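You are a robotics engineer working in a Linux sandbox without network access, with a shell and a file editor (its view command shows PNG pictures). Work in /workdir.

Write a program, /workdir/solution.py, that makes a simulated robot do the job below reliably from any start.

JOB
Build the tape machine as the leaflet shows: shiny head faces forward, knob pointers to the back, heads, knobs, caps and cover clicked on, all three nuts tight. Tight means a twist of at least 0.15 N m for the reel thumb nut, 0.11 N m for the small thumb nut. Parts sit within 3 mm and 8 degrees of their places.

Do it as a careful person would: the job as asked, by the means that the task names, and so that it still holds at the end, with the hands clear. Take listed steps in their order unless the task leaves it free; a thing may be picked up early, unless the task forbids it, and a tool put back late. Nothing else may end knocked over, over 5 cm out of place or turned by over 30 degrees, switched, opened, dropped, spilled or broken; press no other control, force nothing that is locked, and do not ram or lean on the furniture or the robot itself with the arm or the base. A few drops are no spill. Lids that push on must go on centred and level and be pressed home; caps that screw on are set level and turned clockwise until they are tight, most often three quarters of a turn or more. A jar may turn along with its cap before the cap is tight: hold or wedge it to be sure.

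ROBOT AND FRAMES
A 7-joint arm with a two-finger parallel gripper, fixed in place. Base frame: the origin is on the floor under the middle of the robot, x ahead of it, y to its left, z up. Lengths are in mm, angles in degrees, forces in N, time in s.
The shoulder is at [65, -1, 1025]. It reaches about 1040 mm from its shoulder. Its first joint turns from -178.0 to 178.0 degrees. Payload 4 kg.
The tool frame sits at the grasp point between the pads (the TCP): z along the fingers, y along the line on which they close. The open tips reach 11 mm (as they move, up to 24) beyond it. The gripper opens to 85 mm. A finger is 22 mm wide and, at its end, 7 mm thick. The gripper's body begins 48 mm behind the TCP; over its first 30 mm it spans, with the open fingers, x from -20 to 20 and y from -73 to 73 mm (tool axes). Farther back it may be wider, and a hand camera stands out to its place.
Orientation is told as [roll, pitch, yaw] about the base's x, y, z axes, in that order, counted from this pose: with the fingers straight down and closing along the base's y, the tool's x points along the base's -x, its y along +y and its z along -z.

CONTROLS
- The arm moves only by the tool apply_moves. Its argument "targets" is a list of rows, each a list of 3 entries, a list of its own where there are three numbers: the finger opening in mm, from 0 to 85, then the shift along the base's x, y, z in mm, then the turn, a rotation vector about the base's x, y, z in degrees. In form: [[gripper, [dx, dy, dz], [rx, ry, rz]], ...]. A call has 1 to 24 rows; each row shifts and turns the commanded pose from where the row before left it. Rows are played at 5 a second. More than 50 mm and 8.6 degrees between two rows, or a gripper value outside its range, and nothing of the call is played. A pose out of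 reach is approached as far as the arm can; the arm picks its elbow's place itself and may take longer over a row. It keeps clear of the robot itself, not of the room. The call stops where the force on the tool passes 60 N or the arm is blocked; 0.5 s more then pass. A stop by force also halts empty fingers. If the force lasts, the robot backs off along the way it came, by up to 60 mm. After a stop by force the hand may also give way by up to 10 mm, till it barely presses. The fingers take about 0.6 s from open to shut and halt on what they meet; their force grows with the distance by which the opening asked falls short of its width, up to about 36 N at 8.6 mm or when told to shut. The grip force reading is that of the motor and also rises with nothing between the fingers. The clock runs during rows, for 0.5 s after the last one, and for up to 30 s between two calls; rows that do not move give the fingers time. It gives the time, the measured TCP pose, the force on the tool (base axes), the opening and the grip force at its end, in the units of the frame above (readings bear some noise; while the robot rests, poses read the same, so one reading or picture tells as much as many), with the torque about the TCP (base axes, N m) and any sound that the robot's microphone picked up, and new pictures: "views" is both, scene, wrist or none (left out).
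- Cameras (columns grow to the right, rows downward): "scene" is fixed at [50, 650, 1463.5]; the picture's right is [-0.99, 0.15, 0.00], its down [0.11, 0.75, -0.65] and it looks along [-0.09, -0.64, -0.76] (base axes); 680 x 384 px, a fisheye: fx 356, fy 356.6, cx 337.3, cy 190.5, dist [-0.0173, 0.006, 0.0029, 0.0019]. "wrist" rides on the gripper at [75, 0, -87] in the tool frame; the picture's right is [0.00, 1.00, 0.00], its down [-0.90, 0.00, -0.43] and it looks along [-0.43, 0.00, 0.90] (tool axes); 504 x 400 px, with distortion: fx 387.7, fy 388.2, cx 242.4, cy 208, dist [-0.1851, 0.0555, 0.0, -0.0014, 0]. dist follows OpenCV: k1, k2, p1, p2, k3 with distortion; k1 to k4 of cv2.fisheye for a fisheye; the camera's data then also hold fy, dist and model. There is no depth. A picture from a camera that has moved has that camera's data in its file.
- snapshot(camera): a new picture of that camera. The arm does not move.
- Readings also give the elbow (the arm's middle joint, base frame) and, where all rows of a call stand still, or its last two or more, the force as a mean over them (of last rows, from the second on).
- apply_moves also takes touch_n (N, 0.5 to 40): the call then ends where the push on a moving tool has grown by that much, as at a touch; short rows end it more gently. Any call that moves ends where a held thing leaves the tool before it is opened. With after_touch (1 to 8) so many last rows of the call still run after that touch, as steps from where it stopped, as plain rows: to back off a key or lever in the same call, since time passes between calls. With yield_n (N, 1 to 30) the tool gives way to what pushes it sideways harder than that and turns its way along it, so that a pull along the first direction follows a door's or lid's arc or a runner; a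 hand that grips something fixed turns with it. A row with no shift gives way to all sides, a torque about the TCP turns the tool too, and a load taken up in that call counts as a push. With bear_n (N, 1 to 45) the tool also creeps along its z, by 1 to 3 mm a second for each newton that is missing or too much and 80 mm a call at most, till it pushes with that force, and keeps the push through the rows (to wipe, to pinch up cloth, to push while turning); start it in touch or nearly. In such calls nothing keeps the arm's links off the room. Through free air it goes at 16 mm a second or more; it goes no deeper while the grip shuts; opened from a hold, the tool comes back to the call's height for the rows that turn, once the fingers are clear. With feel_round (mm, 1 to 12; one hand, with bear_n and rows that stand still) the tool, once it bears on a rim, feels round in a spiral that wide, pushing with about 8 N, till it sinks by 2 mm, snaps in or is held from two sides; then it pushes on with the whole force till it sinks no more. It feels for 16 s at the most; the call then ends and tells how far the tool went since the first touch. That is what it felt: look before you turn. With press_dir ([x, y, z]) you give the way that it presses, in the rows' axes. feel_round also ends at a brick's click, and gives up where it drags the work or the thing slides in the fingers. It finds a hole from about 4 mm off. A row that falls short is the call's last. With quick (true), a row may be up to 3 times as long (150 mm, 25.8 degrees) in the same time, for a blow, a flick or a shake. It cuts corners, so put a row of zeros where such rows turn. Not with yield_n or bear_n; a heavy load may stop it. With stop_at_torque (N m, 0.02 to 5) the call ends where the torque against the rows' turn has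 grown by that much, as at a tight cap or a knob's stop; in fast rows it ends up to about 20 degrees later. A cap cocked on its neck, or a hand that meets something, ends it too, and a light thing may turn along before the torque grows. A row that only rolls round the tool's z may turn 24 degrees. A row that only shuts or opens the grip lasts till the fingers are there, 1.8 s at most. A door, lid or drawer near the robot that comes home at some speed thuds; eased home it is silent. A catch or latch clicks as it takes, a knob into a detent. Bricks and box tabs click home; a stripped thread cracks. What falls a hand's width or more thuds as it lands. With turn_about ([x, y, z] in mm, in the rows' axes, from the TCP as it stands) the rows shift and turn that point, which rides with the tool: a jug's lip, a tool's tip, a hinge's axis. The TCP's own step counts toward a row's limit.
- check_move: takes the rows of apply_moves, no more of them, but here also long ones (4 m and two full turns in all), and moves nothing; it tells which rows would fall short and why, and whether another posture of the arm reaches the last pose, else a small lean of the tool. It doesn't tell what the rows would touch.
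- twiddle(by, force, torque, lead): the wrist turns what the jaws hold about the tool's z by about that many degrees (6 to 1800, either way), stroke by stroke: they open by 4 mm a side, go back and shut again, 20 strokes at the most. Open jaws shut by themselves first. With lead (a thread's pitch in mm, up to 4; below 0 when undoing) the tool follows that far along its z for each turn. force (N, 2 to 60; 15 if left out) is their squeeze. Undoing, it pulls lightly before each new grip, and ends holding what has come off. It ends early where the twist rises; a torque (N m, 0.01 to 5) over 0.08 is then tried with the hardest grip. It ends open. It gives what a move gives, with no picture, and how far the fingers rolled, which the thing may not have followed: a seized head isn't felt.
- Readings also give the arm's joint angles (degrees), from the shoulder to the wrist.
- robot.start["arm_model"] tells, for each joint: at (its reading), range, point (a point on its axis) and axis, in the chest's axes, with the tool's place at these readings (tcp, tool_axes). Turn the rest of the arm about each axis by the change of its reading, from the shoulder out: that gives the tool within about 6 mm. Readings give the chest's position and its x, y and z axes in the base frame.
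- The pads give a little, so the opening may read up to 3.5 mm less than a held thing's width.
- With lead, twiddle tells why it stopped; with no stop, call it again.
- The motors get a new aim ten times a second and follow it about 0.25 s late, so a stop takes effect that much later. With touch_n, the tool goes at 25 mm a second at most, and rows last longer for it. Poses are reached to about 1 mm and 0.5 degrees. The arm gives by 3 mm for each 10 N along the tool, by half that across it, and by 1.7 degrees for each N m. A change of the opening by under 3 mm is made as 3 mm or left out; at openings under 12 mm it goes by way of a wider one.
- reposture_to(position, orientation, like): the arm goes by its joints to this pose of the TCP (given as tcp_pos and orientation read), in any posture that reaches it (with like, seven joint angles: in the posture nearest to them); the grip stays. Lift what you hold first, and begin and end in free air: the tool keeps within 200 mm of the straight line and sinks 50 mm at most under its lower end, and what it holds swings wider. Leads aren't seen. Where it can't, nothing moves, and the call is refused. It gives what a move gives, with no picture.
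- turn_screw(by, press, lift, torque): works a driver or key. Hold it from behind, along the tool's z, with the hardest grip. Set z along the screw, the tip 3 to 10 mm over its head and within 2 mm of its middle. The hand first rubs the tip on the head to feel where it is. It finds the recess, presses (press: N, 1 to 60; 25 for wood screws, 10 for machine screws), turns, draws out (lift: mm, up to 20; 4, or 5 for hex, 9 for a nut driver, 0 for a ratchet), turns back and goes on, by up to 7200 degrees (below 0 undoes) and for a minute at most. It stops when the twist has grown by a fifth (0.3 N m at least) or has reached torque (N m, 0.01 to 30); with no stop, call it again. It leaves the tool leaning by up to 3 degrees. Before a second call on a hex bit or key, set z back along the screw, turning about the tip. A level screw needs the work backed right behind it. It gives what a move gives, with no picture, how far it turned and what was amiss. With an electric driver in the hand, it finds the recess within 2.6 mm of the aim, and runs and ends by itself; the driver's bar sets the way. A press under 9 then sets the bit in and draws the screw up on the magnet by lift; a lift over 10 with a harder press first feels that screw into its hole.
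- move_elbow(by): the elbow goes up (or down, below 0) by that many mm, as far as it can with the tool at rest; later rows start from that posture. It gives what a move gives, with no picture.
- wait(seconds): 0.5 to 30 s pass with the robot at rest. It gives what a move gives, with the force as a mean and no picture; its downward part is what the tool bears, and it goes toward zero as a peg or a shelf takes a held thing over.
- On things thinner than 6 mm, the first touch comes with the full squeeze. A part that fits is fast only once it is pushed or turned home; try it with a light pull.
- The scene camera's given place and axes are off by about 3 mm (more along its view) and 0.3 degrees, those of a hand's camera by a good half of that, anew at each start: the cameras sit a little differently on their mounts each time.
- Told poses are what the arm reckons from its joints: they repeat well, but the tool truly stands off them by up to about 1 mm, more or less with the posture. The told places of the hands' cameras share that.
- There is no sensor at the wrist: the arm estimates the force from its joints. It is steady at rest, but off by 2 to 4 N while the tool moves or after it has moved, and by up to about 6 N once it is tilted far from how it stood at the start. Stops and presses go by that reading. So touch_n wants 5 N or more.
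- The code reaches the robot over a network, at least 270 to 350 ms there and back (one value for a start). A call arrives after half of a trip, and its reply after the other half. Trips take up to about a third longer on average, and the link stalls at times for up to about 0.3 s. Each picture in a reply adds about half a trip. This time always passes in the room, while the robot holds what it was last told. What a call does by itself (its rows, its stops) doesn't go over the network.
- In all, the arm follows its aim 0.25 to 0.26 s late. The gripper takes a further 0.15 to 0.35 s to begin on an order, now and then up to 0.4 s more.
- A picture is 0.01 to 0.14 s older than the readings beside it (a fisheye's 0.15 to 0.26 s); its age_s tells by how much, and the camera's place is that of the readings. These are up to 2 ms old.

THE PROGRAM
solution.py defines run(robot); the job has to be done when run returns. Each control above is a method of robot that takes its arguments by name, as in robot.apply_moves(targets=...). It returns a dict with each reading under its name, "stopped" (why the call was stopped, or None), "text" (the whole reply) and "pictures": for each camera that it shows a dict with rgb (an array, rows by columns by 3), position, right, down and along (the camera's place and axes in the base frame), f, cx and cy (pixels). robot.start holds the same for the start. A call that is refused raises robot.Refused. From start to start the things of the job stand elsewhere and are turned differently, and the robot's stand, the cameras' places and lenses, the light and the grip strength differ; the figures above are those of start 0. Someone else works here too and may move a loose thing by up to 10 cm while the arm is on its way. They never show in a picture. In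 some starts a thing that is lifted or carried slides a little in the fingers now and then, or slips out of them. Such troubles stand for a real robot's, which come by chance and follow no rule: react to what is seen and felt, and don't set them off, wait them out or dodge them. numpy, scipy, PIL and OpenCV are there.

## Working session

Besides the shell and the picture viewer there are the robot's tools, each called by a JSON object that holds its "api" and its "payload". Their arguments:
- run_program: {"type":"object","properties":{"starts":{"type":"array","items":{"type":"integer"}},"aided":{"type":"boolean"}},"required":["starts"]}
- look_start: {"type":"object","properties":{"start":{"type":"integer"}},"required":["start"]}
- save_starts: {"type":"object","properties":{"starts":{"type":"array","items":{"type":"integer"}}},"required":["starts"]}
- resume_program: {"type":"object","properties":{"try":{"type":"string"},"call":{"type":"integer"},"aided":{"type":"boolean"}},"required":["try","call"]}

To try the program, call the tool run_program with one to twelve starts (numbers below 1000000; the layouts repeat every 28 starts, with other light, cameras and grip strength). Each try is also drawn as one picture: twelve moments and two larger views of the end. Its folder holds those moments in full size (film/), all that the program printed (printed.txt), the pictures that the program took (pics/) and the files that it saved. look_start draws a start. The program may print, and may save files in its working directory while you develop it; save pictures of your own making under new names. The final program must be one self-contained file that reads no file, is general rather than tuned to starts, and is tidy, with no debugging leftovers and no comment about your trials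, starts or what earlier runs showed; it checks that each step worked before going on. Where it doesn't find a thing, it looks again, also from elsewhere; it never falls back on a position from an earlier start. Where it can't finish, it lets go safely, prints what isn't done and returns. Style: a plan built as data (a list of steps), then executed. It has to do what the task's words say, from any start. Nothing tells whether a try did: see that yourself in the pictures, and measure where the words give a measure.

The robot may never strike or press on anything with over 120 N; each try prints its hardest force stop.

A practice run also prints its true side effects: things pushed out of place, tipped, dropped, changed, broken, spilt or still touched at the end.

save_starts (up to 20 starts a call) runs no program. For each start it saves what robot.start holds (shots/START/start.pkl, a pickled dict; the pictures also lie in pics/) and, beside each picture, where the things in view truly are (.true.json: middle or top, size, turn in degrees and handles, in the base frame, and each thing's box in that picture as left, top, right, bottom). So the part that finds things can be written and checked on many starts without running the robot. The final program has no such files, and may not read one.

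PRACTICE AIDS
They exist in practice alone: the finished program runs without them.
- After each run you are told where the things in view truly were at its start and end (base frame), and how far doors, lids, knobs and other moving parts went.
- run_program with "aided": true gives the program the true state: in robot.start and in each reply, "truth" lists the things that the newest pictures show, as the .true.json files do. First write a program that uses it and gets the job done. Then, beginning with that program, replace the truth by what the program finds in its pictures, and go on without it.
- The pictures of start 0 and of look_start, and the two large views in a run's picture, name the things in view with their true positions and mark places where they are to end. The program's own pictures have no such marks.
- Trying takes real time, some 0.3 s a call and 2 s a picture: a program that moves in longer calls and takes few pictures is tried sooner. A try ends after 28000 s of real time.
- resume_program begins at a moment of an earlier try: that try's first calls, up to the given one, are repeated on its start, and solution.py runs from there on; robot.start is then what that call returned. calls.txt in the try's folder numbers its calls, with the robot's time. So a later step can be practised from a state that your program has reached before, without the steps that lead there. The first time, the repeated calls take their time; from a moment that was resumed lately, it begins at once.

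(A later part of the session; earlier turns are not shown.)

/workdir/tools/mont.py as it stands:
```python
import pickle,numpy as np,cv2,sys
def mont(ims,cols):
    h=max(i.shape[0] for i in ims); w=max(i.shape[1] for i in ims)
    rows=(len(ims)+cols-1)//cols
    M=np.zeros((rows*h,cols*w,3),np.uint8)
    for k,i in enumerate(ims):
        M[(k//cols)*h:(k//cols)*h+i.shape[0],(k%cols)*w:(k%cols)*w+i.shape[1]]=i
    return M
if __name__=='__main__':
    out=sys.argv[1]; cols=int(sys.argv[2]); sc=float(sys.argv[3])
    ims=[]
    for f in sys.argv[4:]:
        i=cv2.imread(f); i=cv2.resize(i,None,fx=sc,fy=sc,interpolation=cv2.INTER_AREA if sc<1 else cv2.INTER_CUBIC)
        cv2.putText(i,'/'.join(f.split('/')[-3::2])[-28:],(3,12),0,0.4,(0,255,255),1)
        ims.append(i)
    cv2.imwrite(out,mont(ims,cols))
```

View /workdir/v/a.png

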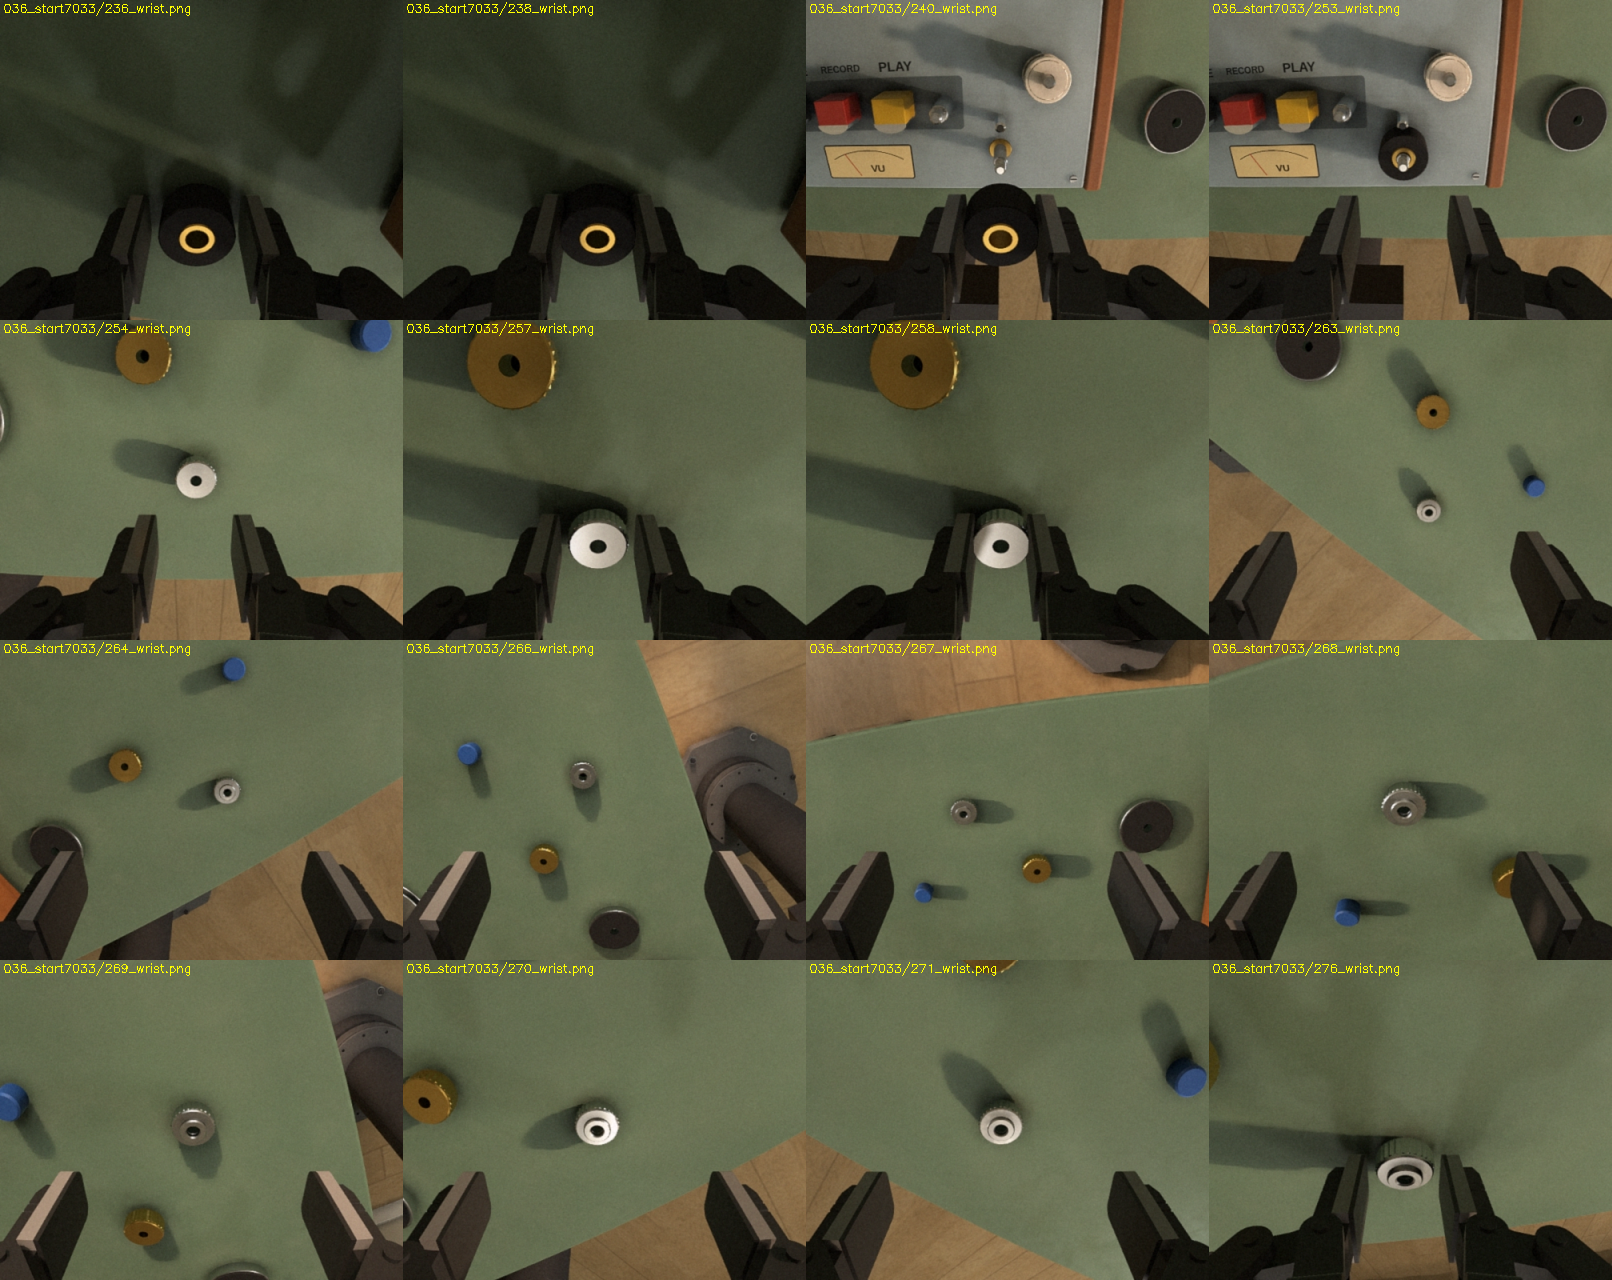

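View /workdir/v/b.png

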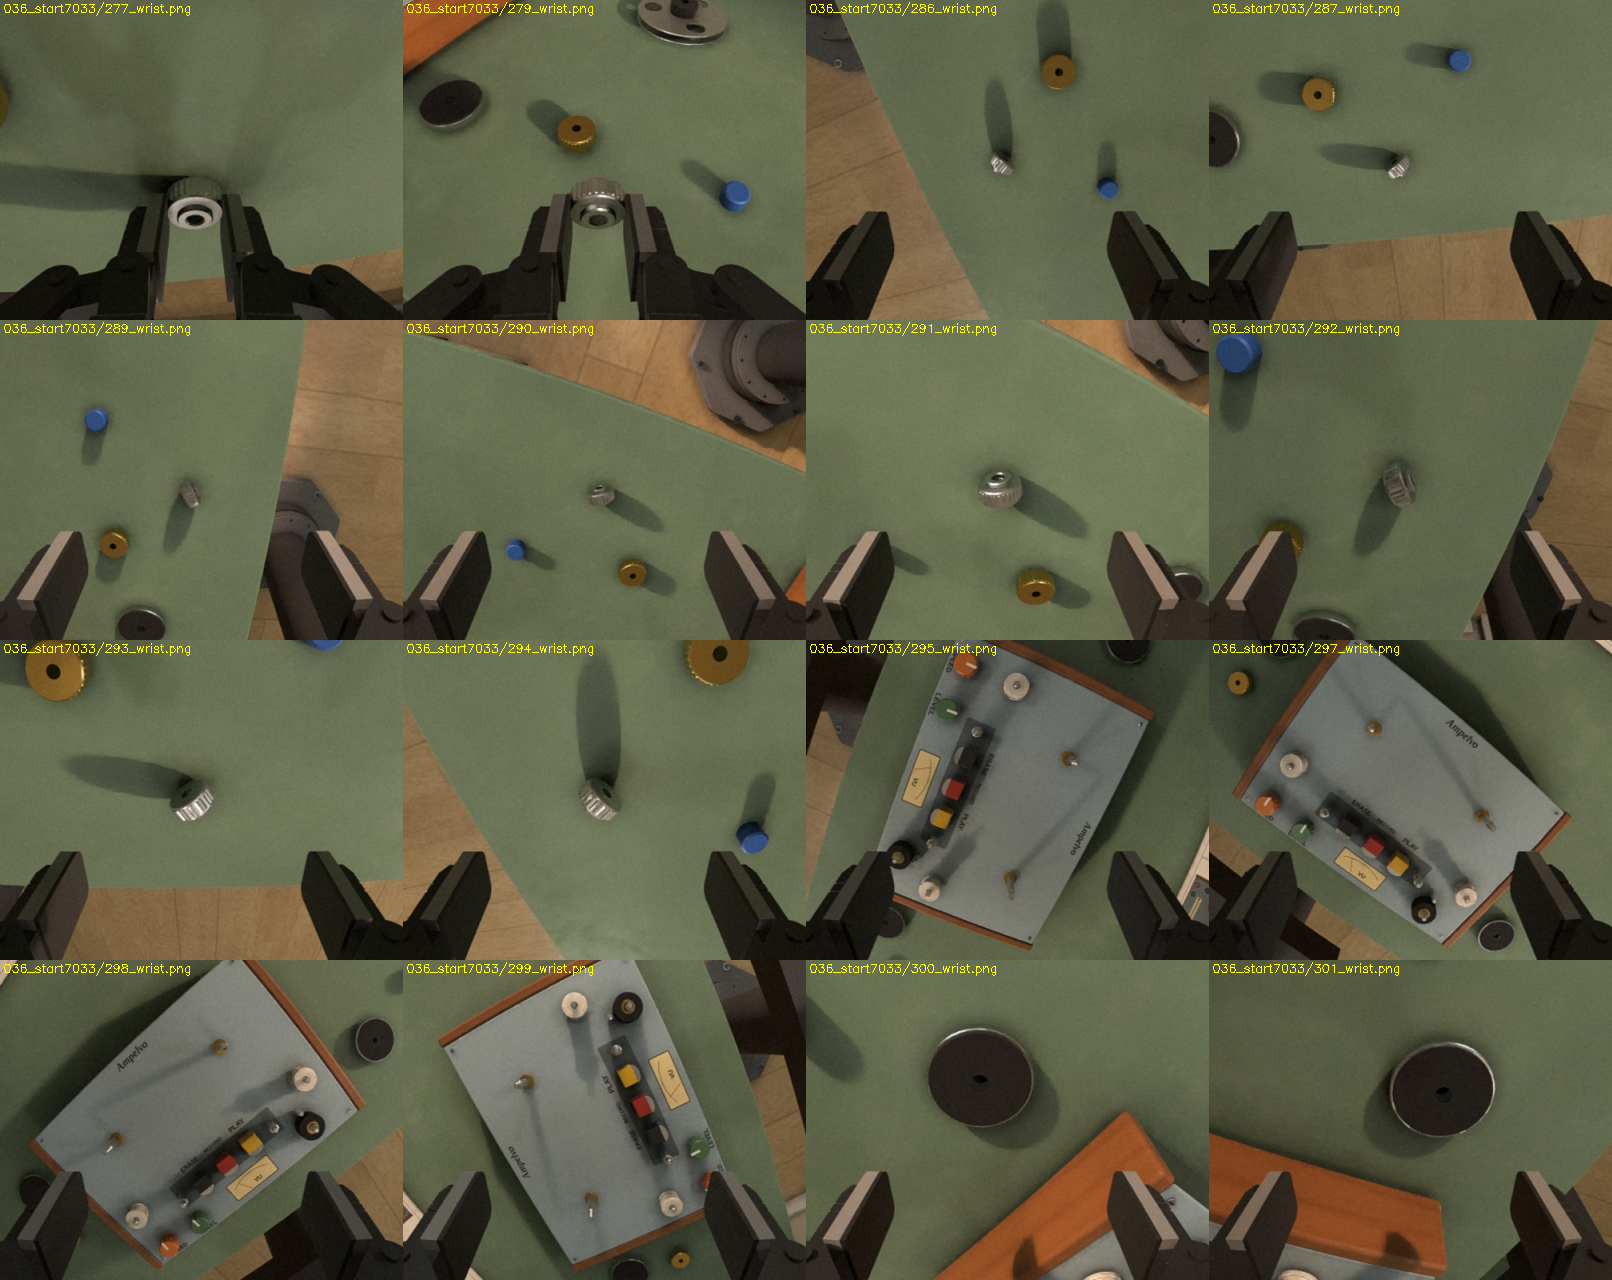

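```bash
cd /workdir && P=runs/036_start7033/pics; L=$(ls $P/*_wrist.png | awk -F/ '{n=substr($NF,1,3)+0; if(n>=302 && n<=379) print}'); python3 tools/mont.py v/a.png 8 0.45 $L;  L=$(ls $P/*_wrist.png | awk -F/ '{n=substr($NF,1,3)+0; if(n>=380) print}'); python3 tools/mont.py v/b.png 9 0.4 $L
```

```text
(no output)
```

View /workdir/v/a.png

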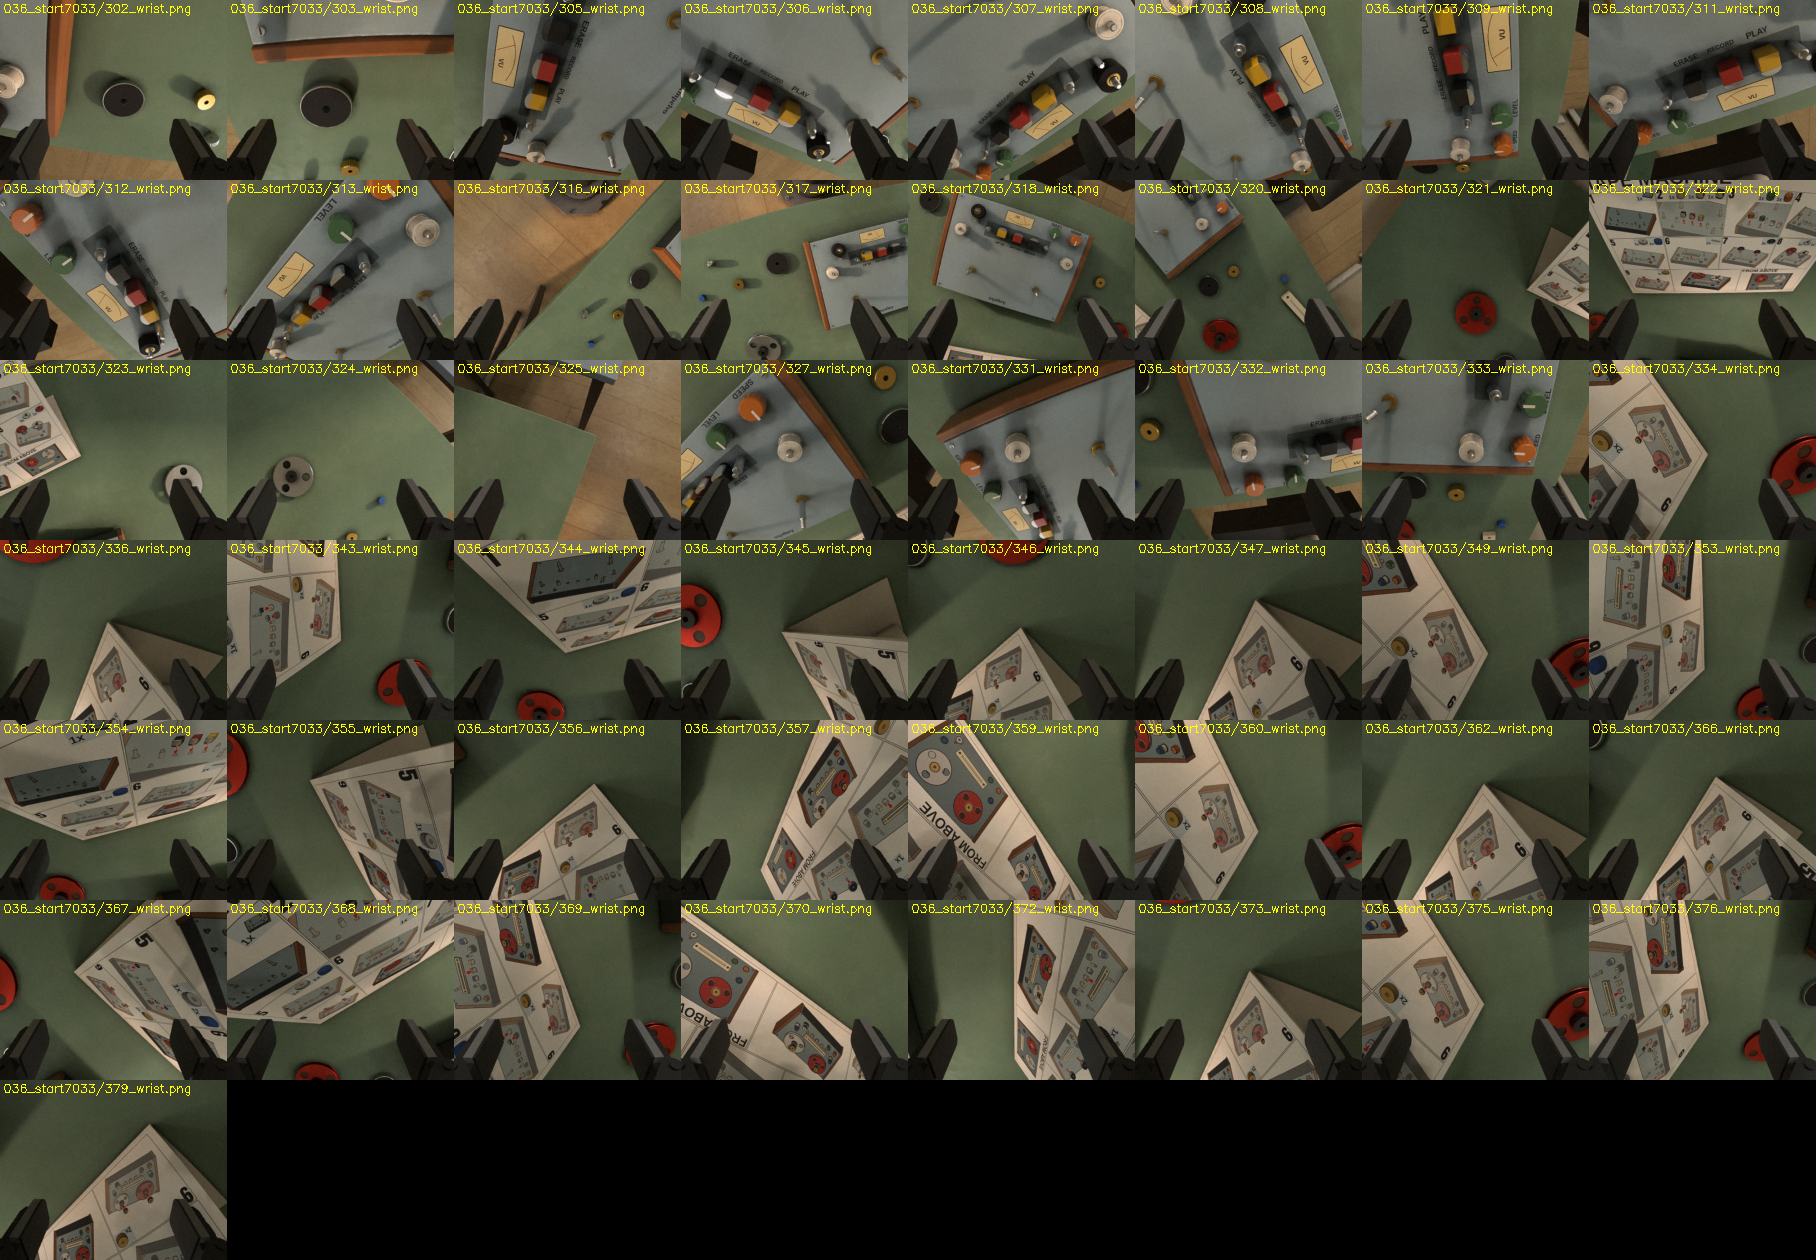

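View /workdir/v/b.png

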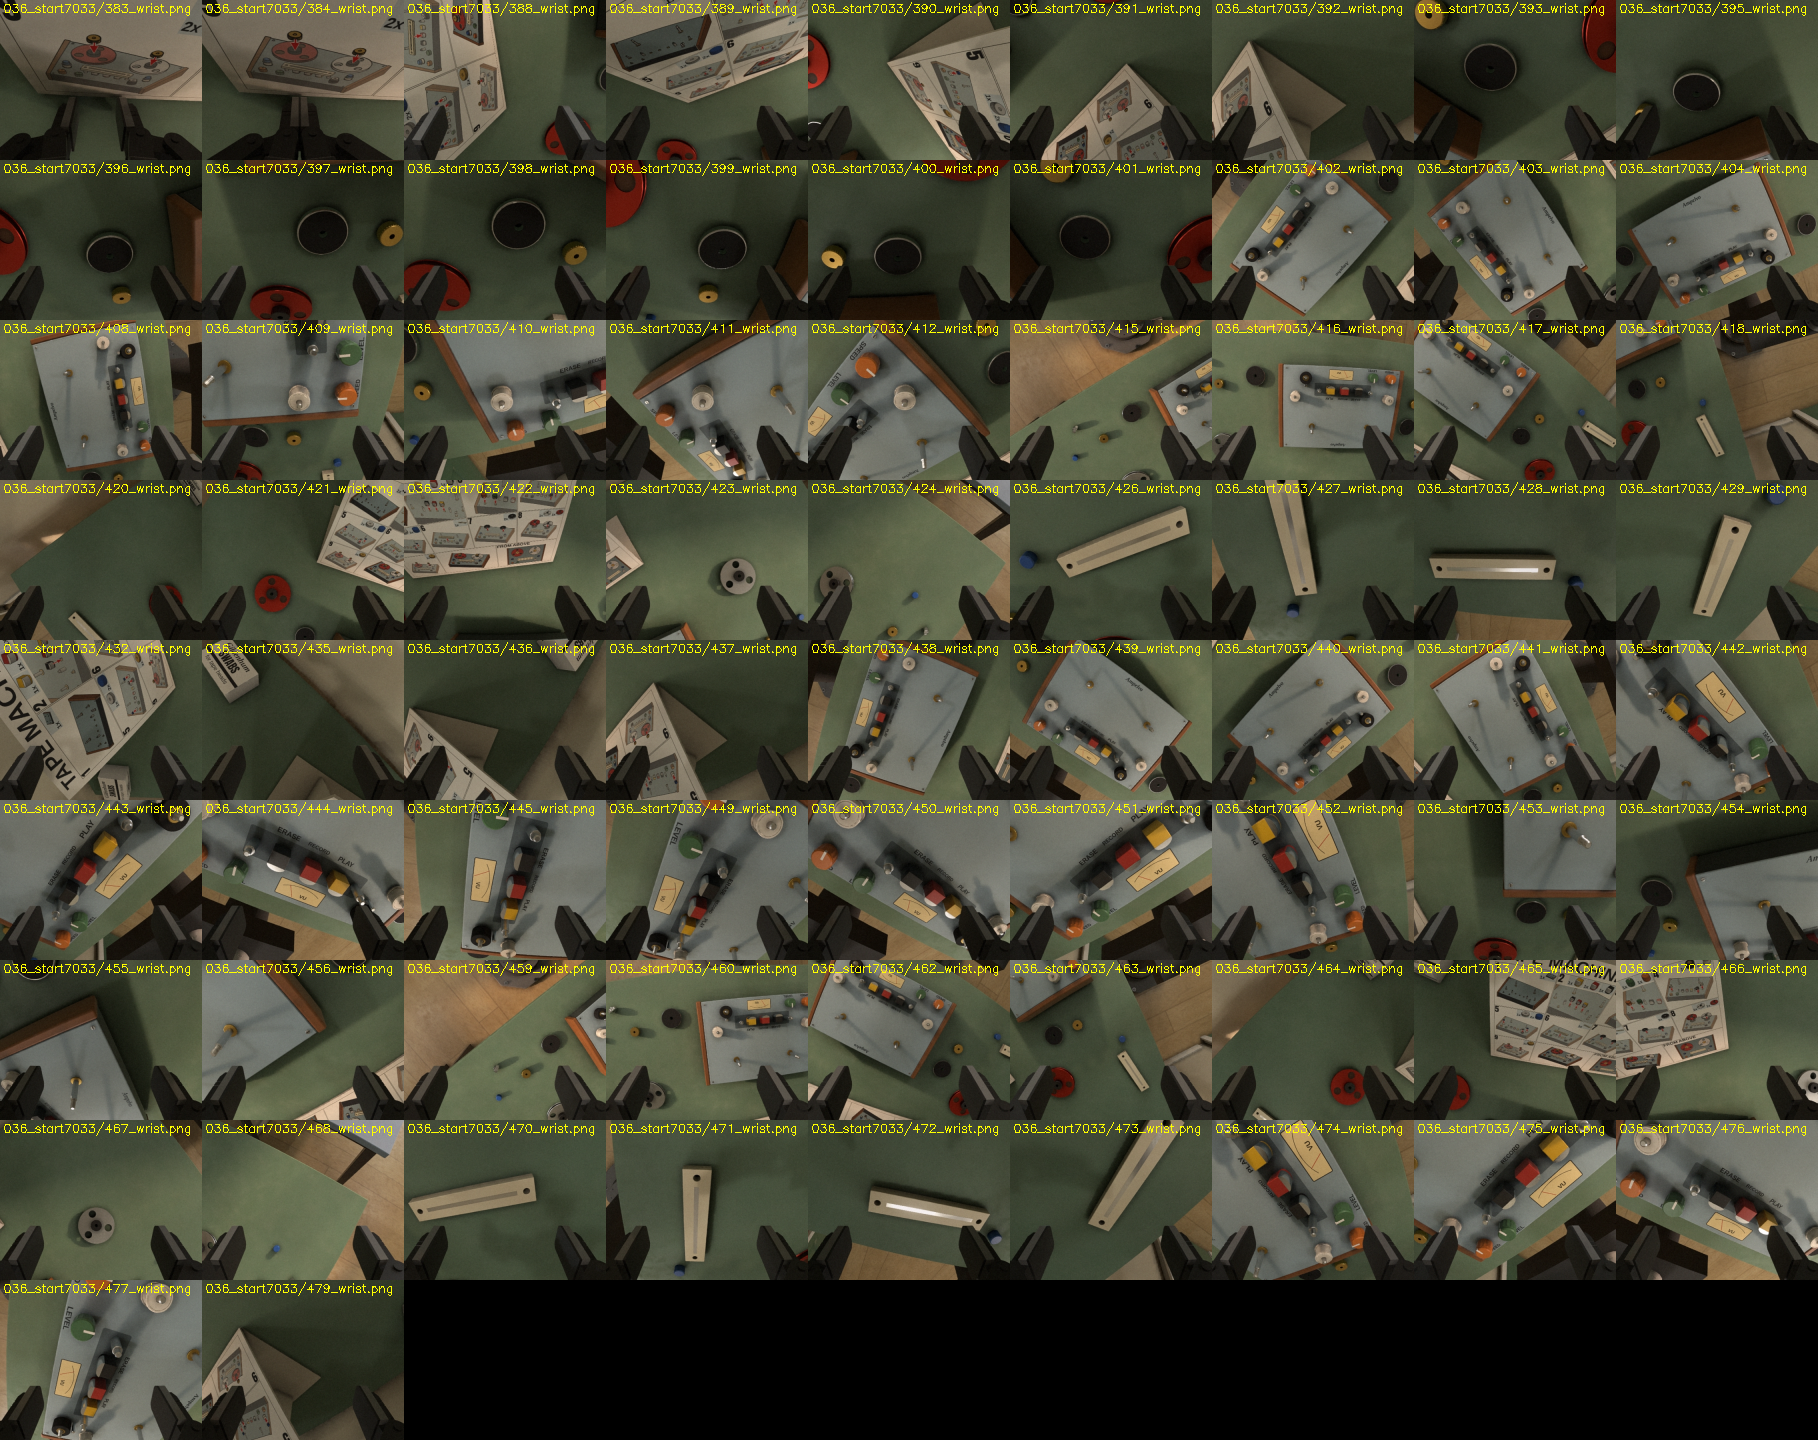

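```bash
cd /workdir && cat tools/rp.py tools/ld.py dev/rec.py dev/e12.py dev/e13.py; head -c 1500 tools/sv.py; echo; head -c 2500 tools/dr.py
```

```text
# replay(run, hook, cur=False): feeds recorded replies to the run's own (or the current) program
import pickle,sys,os,glob,cv2,numpy as np
os.environ.setdefault('OMP_NUM_THREADS','1'); np.set_printoptions(suppress=True,precision=2,linewidth=200)
class Done(BaseException): pass
class Replay:
    class Refused(Exception): pass
    def __init__(s,run,last): s.f=open(f'/workdir/runs/{run}/replies.pkl','rb'); s.last=last; s.n=0; s.start=s.next('start')
    def next(s,name):
        try: s.n,nm,kw,r=pickle.load(s.f)
        except EOFError: raise Done
        if nm!=name or s.n>s.last: print('replay ends',s.n,nm,name); raise Done
        for p in r['pictures'].values(): p['rgb']=cv2.imdecode(p['rgb'],1)
        return r
    def __getattr__(s,name): return lambda **kw: s.next(name)
def replay(run,last,hook,cur=False):
    src=''.join(open(f).read() for f in sorted(glob.glob('/workdir/src/*.py'))) if cur else open(f'/workdir/runs/{run}/solution.py').read().split('# ---- dev only')[0]
    import types; m=types.ModuleType('sol'); sys.modules['sol']=m; exec(src,m.__dict__); rb=Replay(run,last)
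    m.Builder.note=lambda s,*a: None
    hook(m,rb)
    try: m.run(rb)
    except Done: pass
import pickle,glob,sys,os
os.environ.setdefault('OMP_NUM_THREADS','1')
exec(''.join(open(f).read() for f in sorted(glob.glob('/workdir/src/*.py'))))
sys.path.insert(0,'/workdir/tools'); from mont import mont
np.set_printoptions(suppress=True,precision=2,linewidth=200)
def load(run,pics=True):
    f=open(f'/workdir/runs/{run}/replies.pkl','rb'); o=[]
    while True:
        try: n,name,kw,r=pickle.load(f)
        except Exception: return o
        if pics:
            for p in r['pictures'].values(): p['rgb']=cv2.imdecode(p['rgb'],1)
        if 'tcp_pos' not in r: r={**o[-1][3],'pictures':r['pictures'],'truth':r.get('truth')}
        o.append((n,name,kw,r))
def crop(v,outline,frame,size=230,half=None,draw=True):
    u=v.project(carry(frame,outline[:,:3])); c=(u.max(0)+u.min(0))/2; h=half or (u.max(0)-u.min(0)).max()*.8
    s=size/2/h; M=np.array([[s,0,size/2-s*c[0]],[0,s,size/2-s*c[1]]])
    im=cv2.warpAffine(np.ascontiguousarray(v.told['rgb'][...,::-1]),M,(size,size),flags=cv2.INTER_CUBIC)
    im=(255*(im/255.)**.7).astype(np.uint8)
    if draw:
        for p in (u-c)*s+size/2: cv2.circle(im,tuple((p*16).astype(int).tolist()),12,(0,255,0),-1,cv2.LINE_AA,4)
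    return im
def RV(r,lens): return View(r['pictures']['wrist'],lens,pose(*r['tcp_pos'],*r['orientation'][::-1]),r['gripper_width'])
def load_n(run,N):
    f=open(f'/workdir/runs/{run}/replies.pkl','rb'); o=[]
    for _ in range(N):
        try: n,name,kw,r=pickle.load(f)
        except Exception: break
        for p in r['pictures'].values(): p['rgb']=cv2.imdecode(p['rgb'],1)
        if 'tcp_pos' not in r: r={**o[-1][3],'pictures':r['pictures'],'truth':r.get('truth')}
        o.append((n,name,kw,r))
    return o

# ---- dev only
import pickle, time, os, traceback
np.set_printoptions(suppress=True,precision=2,linewidth=200)
class Rec:
    def __init__(s,robot,verbose=False):
        s.r=robot; s.start=robot.start; s.Refused=robot.Refused; s.n=0; s.truth={}; s.verbose=verbose
        s.f=open('calls.log','w'); s.p=open('replies.pkl','wb'); s.keep('start',{},robot.start)
    def keep(s,name,kw,r):
        for t in r.get('truth',[]) or []: s.truth[(t['name'],tuple(t['centre']))]=t
        q=dict(r); q['pictures']={k:{**v,'rgb':cv2.imencode('.jpg',np.ascontiguousarray(v['rgb']),[1,97,cv2.IMWRITE_JPEG_SAMPLING_FACTOR,cv2.IMWRITE_JPEG_SAMPLING_FACTOR_444])[1]} for k,v in (r.get('pictures') or {}).items() if k=='wrist'}
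        pickle.dump((s.n,name,kw,q),s.p); s.p.flush()
        k={a:b for a,b in kw.items() if a not in('targets','views')}
        if 'targets' in kw: k['d']=np.round(np.sum([t[1] for t in kw['targets']],0),1).tolist(); k['g']=round(kw['targets'][-1][0],1); k['n']=len(kw['targets'])
        known=('t:','tcp_pos','orientation','force:','mean force','torque:','gripper_width','finger_force','joint angles','elbow','chest','joints allow','pictures','stops so far')
        ex=' | '.join(l for l in r.get('text','').split('\n') if l and not l.startswith(known))
        line=f"{s.n} t{r.get('t')} {name.replace('apply_moves','mv')} {k} -> {r.get('tcp_pos')} {r.get('orientation')} F{r.get('force')} w{r.get('gripper_width')} ff{r.get('finger_force')} {'PIC ' if q['pictures'] else ''}{ex}".replace("'",'').replace(', ',',')
        s.f.write(line+'\n'); s.f.flush()
        if s.verbose: print(line)
    def note(s,*a): s.f.write('## '+' '.join(map(str,a))+'\n'); s.f.flush()
    def __getattr__(s,name):
        def f(**kw):
            r=getattr(s.r,name)(**kw); s.n+=1; s.keep(name,kw,r); return r
        return f
def save_state(S,rb,name='state.pkl'):
    B=S.bench
    pickle.dump(dict(lens=S.arm.lens,tone=S.tone,deck=B.deck,leaflet=B.leaflet,bare=B.bare,loose=[(p.kind.name,p.frame,p.score) for p in B.loose],built=len(B.built),call=rb.n,truth=list(rb.truth.values())),open(name,'wb'))

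# ---- dev runner: start numbers >= 500000 drop parts on purpose
real_run=run
def run(robot):
    st=int(os.getcwd().split('start')[-1].split('_')[0]); rb=Rec(robot); rng=np.random.default_rng(st); me=[]
    def note(s,*a):
        if not me: me.append(s)
        if isinstance(a[0],Step):
            s.dropped=False
            if not s.bench.built: save_state(s,rb)
            pickle.dump((s.arm.lens,s.tone,s.bench,PLAN.index(a[0])),open(f'bench{rb.n}.pkl','wb')) if False else None
        if a[0]=='TROUBLE' and str(a[1])!='DROPPED' and 'not stand on' not in str(a[1]): print(len(s.bench.built),rb.n,str(a[1])[4:44],end='; ')
        if a[0]=='examined':
            k=PLAN[len(s.bench.built)].kind; c=[t for t in s.arm.reply.get('truth') or [] if t['name']==k.name]
            if c: t=min(c,key=lambda t:length(np.array(t['centre'])-a[1])); a=(*a,'TRUE',(np.array(t['centre'])-a[1]).round(1),t.get('tilt'))
        rb.note(*[round(float(x),2) if isinstance(x,(float,np.floating)) else x for x in a])
    Builder.note=note
    if st>=500000:
        bring=Builder.bring
        def dropping(s,step):
            if s.dropped or rng.random()>(DROP if st<600000 else .3): return bring(s,step)
            s.dropped=True; A=s.arm; move=A.move
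            if st>=600000:
                k=step.kind; D=s.bench.deck
                for _ in range(200):
                    side=rng.integers(4); r=min(k.size[:2])/2+rng.uniform(1.5,5); u=rng.uniform(-.9,.9)
                    c=[(162+r,112*u),(-162-r,112*u),(162*u,112+r),(162*u,-112-r)][side]
                    yaw=yaw_of(D)+(0 if side<2 else 90)+180*rng.integers(2)
                    h=pose(yaw=yaw,pitch=rng.choice([0,0,35,-35])*(k.radius<20)); p=carry(D,(*c,18))
                    h=pose(*(p-carry(h,A.load.centre)))@h
                    if Room(s.bench).unease(h,A.width+12)<0 and all(length(o.centre[:2]-p[:2])>o.kind.radius+k.radius+3 for o in s.bench.loose): break
                else: return bring(s,step)
                s.go(raised(h,40)); A.move(h,rest=2); A.unload(); A.set_fingers(A.width+12); raise Trouble('DROPPED')
            def cut(*poses,**kw):
                del A.move
                rows=A.rows(poses,48.); k=int(rng.uniform(0.2,1)*len(rows)); w=min(85.,A.width+12)
                spin=rng.normal(0,3.,3)*(1,1,0)*(rng.random()<.6)
                rows=rows[:k]+[[w,r[1],np.clip(np.array(r[2])*.5+spin,-4.9,4.9).tolist()] for r in (rows+A.still(2))[k:k+2]]
                for f in range(0,len(rows),24): A.call('apply_moves',targets=rows[f:f+24],views='none')
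                A.opening=w; A.unload(); raise Trouble('DROPPED')
            A.move=cut
            try: return bring(s,step)
            finally: A.__dict__.pop('move',None)
        Builder.bring=dropping
    real_run(rb)
    if me: me[0].arm.move(me[0].arm.hand,look=True)
    print('cpu',round(time.process_time()),'calls',rb.n)
DROP=.45

# ---- dev runner: one step from a resumed moment
CASES={616038:('029',11,(166,482)),616004:('029',10,(479,511)),616062:('029',3,(337,82))}
def run(robot):
    st=int(os.getcwd().split('start')[-1].split('_')[0][:6]); rb=Rec(robot); r,i,at=CASES[st]
    def note(s,*a):
        if a[0]=='TROUBLE': print(rb.n,str(a[1])[4:44],end='; ')
        rb.note(*[round(float(x),2) if isinstance(x,(float,np.floating)) else x for x in a])
    Builder.note=note
    S=pickle.load(open(f'/workdir/runs/{r}_start{st}/state.pkl','rb')); K={s.kind.name:s.kind for s in PLAN}
    b=Builder(rb); need=[s.kind for s in PLAN[i+1:]]
    b.bench=Bench(S['deck'],S['leaflet'],S['bare'],[Part(K[n],f,s) for n,f,s in S['loose'] if K[n] in need]); b.bench.built=PLAN[:i]
    b.arm.lens[:]=S['lens']; b.tone=S['tone']; b.arm.left_at=np.array([*at,750.]); b.back_off()
    try: b.persist(b.mount,PLAN[i]); print('OK')
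    except Trouble as t: print('FAILED',t)
    b.arm.move(b.arm.hand,look=True)
    print('cpu',round(time.process_time()),'calls',rb.n)
exec(open('/workdir/tools/ld.py').read())
run=sys.argv[1]
R=load(run)
ims=[r['pictures']['wrist']['rgb'][...,::-1] for n,name,kw,r in R if 'wrist' in r['pictures']]
a,b=(int(x) for x in sys.argv[2].split(':')) if len(sys.argv)>2 else (0,len(ims))
ims=[cv2.resize(np.ascontiguousarray(i),None,fx=.8,fy=.8,interpolation=cv2.INTER_AREA) for i in ims[a:b]]
for k,i in enumerate(ims): cv2.putText(i,str(k+a),(3,14),0,.5,(0,255,255),1)
cv2.imwrite('/workdir/v/a.png',mont(ims,3 if len(ims)<10 else 4))

import re,glob,sys,numpy as np
rows=[]
for f in sorted(glob.glob('/workdir/runs/*/calls.log')):
    L=open(f).read().split('\n'); step=''; 
    for i,l in enumerate(L):
        if l.startswith('## step'): step=l[11:]
        if 'TROUBLE DROPPED' in l or 'slipped out' in l:
            m=re.search(r'-> \[([^\]]*)\]',L[i-1]); 
            if not m: continue
            p=np.array(eval(m.group(1)))
            for k in L[i+1:i+400]:
                if 'TROUBLE' in k or '## step' in k: rows.append((f.split('/')[3],step,'DR' in l,p,None,None)); break
                m=re.match(r'## examined \[([^\]]*)\] (\S+) (\S+)',k)
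                if m and float(m.group(3))>0.6:
                    rows.append((f.split('/')[3],step,'DR' in l,p,np.array(m.group(1).split(),float),float(m.group(2)))); break
for lo,hi in ((0,830),(830,880),(880,2000)):
    for inj in (True,False):
        R=[r for r in rows if lo<r[3][2]<=hi and r[2]==inj]
        d=sorted(int(np.linalg.norm((r[4]-r[3])[:2])) if r[4] is not None else 999 for r in R)
        print(lo,hi,'inj' if inj else 'real',len(R),'tumbled',sum(r[5] is None or r[5]>10 for r in R),d)
```

```bash
cd /workdir && for f in tools/{bl,dat,gg,ih,lg,ob,pk,prep,q,sd,sp,st,stats,t1,t2}.py; do echo "== $f"; head -c 500 $f; echo; done; ls; ls runs | sed 's/_.*//' | sort | uniq -c | tr '\n' ' '; df -h . | tail -1
```

```text
== tools/bl.py
exec(open('/workdir/tools/sd.py').read())
import time
D=strays()
def trial(j):
    e=D[j]; t=e['truth']; k=BY[t['name']]; c=np.array(t['centre']); V=vws(e)
    if sum(v.shows(c[None]).all() for v in V)<2: return None
    B=Bench(deck=e['deck']); st=pickle.load(open(f"/workdir/runs/{e['run']}/state.pkl",'rb')); B.leaflet=st['leaflet']
    O={(o['name'],tuple(o['centre'])) for o in e['others'] if o['name'] in BY and length(np.array(o['centre'])-c)>3}
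    B.loose=[Part(BY[n],pose(p[0],p[1],p[2]-BY[
== tools/dat.py
exec(open('/workdir/tools/ld.py').read())
CAL=pickle.load(open('/workdir/dev/cal008.pkl','rb'))
BY={k.name:k for k in dict.fromkeys(s.kind for s in PLAN)}
def data(run):
    R=load(run); T=list(pickle.load(open(f'/workdir/runs/{run}/truth.pkl','rb')).values()); lens,d=CAL[run]; lens=lens.copy()
    V=[RV(r,lens) for n,name,kw,r in R if 'wrist' in r['pictures']]
    P=[(BY[t['name']],pose(*t['centre'][:2],BENCH_Z,t['yaw'])@pose(y=-BY[t['name']].middle)) for t in T if t['name'] in BY]
    return V
== tools/gg.py
exec(open('/workdir/tools/pk.py').read())
def pairs(run):
    R=load(run); st=pickle.load(open(f'/workdir/runs/{run}/state.pkl','rb')); n=0; o=[]; base=None
    for l in open(f'/workdir/runs/{run}/calls.log'):
        if l.startswith('## step'): kind=[s.kind for s in PLAN if str(s)==l[3:].strip()][0]
        elif l.startswith('## closed'): base=n
        elif l.startswith('## gauge') and n!=base and base: o.append((kind,base,n,l[9:].strip())); base=None
        elif l[0]!='#': n=int(l.split()[0]
== tools/ih.py
exec(open('/workdir/tools/pk.py').read())
import re
def vec(l,i=0): return np.array(re.findall(r'\[(.*?)\]',l)[i].split(),float)
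def build(runs):
    D=[]
    for run in runs:
        R=load(run); lens=pickle.load(open(f'/workdir/runs/{run}/state.pkl','rb'))['lens']; n=0; e=None
        for l in open(f'/workdir/runs/{run}/calls.log'):
            if l.startswith('## step'): kind=[s.kind for s in PLAN if str(s)==l[3:].strip()][0]; e=None
            elif l.startswith('## low'): low=n
            
== tools/lg.py
import sys,re
# compact view of a calls.log: lg.py RUN [regex]
pat=sys.argv[2] if len(sys.argv)>2 else None
for l in open(f'/workdir/runs/{sys.argv[1]}/calls.log'):
    l=l.rstrip().replace('the force on the tool changed by as much as was asked; the commanded pose now lies on the rows line,as far along as the tool got','TOUCH')
    if pat is None or re.search(pat,l): print(l)

== tools/ob.py
# feeds the hover views of a run to Bench.observe and tells what is lost or new
exec(open('/workdir/tools/ld.py').read())
KINDS={s.kind.name:s.kind for s in PLAN}
run=sys.argv[1]; st=pickle.load(open(f'/workdir/runs/{run}/state.pkl','rb')); R=load_n(run,int(sys.argv[2]))
B=Bench(st['deck'],st['leaflet'],loose=[Part(KINDS[n],p,s) for n,p,s in st['loose']]); n=0; last=''
for l in open(f'/workdir/runs/{run}/calls.log'):
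    if l[0]!='#':
        n=int(l.split()[0])
        if not(last.startswith('#
== tools/pk.py
exec(open('/workdir/tools/st.py').read().split("if __name__")[0])
def marks(run):
    "call number before each note: list of (step text, tag, n)"
    o=[];n=0;st=''
    for l in open(f'/workdir/runs/{run}/calls.log'):
        if l.startswith('## step'): st=l[3:].strip()
        elif l.startswith('## '): o.append((st,l.split()[1],n))
        else: n=int(l.split()[0])
    return o
def centre(r,box=(130,130,370,370),size=240):
    im=np.ascontiguousarray(r['pictures']['wrist']['rgb'][box[1]:box[3],
== tools/prep.py
exec(open('/workdir/tools/ld.py').read())
# calibrate each survey run using truth start; cache
out={}
for s in range(1,10):
    run=f'008_start{s}'; R=load(run); T=pickle.load(open(f'/workdir/runs/{run}/truth.pkl','rb'))
    lens=np.zeros(10); V=[View(r,lens) for n,name,kw,r in R if 'wrist' in r['pictures']]
    c=[t for t in T.values() if 'chassis' in t['name']][0]; d0=pose(*c['centre'][:2],DECK_Z,c['yaw'])
    d=calibrate(V[9:]+[V[2]],d0,lens)
    print(s,len(V),lens,place_of(d)-place_of(d0),y
== tools/q.py
exec(open('/workdir/tools/pk.py').read())
# finger centre from pad silhouettes: symmetric-axis search on the finger bodies
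for run in ('012_start0','012_start13'):
    S=state(run); R=load(run); M=marks(run); o=[]
    for s,t,n in M:
        if t not in('held','carried'): continue
        v=RV(R[n][3],S.arm.lens); w=R[n][3]['gripper_width']; z=-tip_depth(w)
        # outer silhouette of finger tips on camera side
        res=[]
        for sg in (1,-1):
            ys=np.arange(w/2+4,w/2+11,.05)
== tools/sd.py
exec(open('/workdir/tools/pk.py').read())
def strays(): return [e for e in pickle.load(open('/workdir/dev/stray.pkl','rb')) if e['truth']['centre'][2]>700]
def vws(e): return [RV({**r,'pictures':{'wrist':{**r['pictures']['wrist'],'rgb':cv2.imdecode(r['pictures']['wrist']['rgb'],1)}}},e['lens']).balance(e['tone']) for r in e['V']]
def cut(v,c,half,size=150):
    u=v.project(np.array([c],float))[0]; h=half*390/length(v.eye-c); s=size/2/h; M=np.array([[s,0,size/2-s*u[0]],[0,s,size/2-s*u[1]]])
    i
== tools/sp.py
exec(open('/workdir/tools/sd.py').read())
import time
def overlay(v,k,f,c,size=140):
    im,M=cut(v,c,k.radius*1.2+10,size); R=k.solid.ridges; e=carry(inverse(f),v.eye)-R[:,:3]; a,b=(e*R[:,6:9]).sum(1)>0,(e*R[:,9:12]).sum(1)>0
    for p in v.project(carry(f,R[(a!=b)|(a&b&(R[:,5]==0)),:3]))@M[:,:2].T+M[:,2]: cv2.circle(im,tuple((p*16).astype(int).tolist()),12,(255,0,255),-1,cv2.LINE_AA,4)
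    return im
def trial(j):
    e=D[j]; t=e['truth']; k=BY[t['name']]; c=np.array(t['centre']); V=[v for v in
== tools/st.py
exec(open('/workdir/tools/ld.py').read())
BY={k.name:k for k in dict.fromkeys(s.kind for s in PLAN)}
class Fake:
    start={'tcp_pos':[400,0,1000],'orientation':[0,0,180],'gripper_width':85,'joint angles':[0]*7}
def state(run):
    s=pickle.load(open(f'/workdir/runs/{run}/state.pkl','rb')); S=Builder(Fake); S.tone=s['tone']; S.arm.lens[:]=s['lens']
    S.bench=Bench(s['deck'],s['leaflet'],s['bare'],[Part(BY[n],f,c) for n,f,c in s['loose']]); return S
def draw(B,sc=.35):
    im=np.zeros((int(1900
== tools/stats.py
import json,pickle,glob,numpy as np
for s in range(28):
    try: d=pickle.load(open(f'shots/{s}/start.pkl','rb'))
    except: continue
    T=json.load(open(f'shots/{s}/pics/000_scene.true.json'))['things']
    c=[t for t in T if 'chassis' in t['name']]
    print(s,'tcp',d['tcp_pos'],d['orientation'],'chest',d['chest position'],'n',len(T),[ (t['centre'],t['yaw'],t['foot_top_z']) for t in c], 'cam',d['pictures']['scene']['position'],d['pictures']['scene']['along'],'f',d['pictures']['wrist']['f'])

== tools/t1.py
import pickle,time
exec(''.join(open(f'src/{n}.py').read() for n in ('10_head','20_kit','30_view')))
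np.set_printoptions(suppress=True,precision=2,linewidth=160)
log,T=pickle.load(open('runs/005_start11/log.pkl','rb'))
lens=np.zeros(10)
V=[View(r,lens) for tag,r in log if tag in('chassis','survey')]
d=pose(455,-30,DECK_Z,-90)
V=[v for v in V if v.shows(carry(d,DECK_OUTLINE[:,:3])).mean()>.3]
t=time.time(); d=calibrate(V,d,lens); print(len(V),time.time()-t,lens,place_of(d),yaw_of(d),[round(v.scor
== tools/t2.py
exec(open('tools/t1.py').read().split('for k,t in enumerate(P)')[0].replace('print(','(lambda *a,**k:0)('))
import sys; sys.path.insert(0,'tools'); from mont import mont
S=[View(r,lens) for tag,r in log if tag!='grip']
ims=[]
for t in P:
    if t['name'] in('reel platter','empty reel','roller cap','reel thumb nut','record head','speed knob','small thumb nut','guide roller','head cover'):
        w=np.array([*t['centre'][:2],740.])+[.5,-.6,0]
        c=[v for v in S if v.shows(w+circle(t['size'][
__pycache__
dev
mk.sh
pics
runs
shots
solution.py
solution_025.py
solution_036.py
src
src_017
src_024
src_025
src_026
src_028
src_029
src_034
src_036
start0
tools
v
      1 002       1 004       2 005       1 006       1 007      10 008       1 009       2 010       2 011       2 012       1 013       1 014       1 015      12 016      12 017       8 018       2 019      12 020      12 024      12 025      12 026      10 027       8 028       6 029       1 030       1 031       1 032       1 033       1 034       8 035      12 036 /dev/vda        252G  8.1G   74G  10% /
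```

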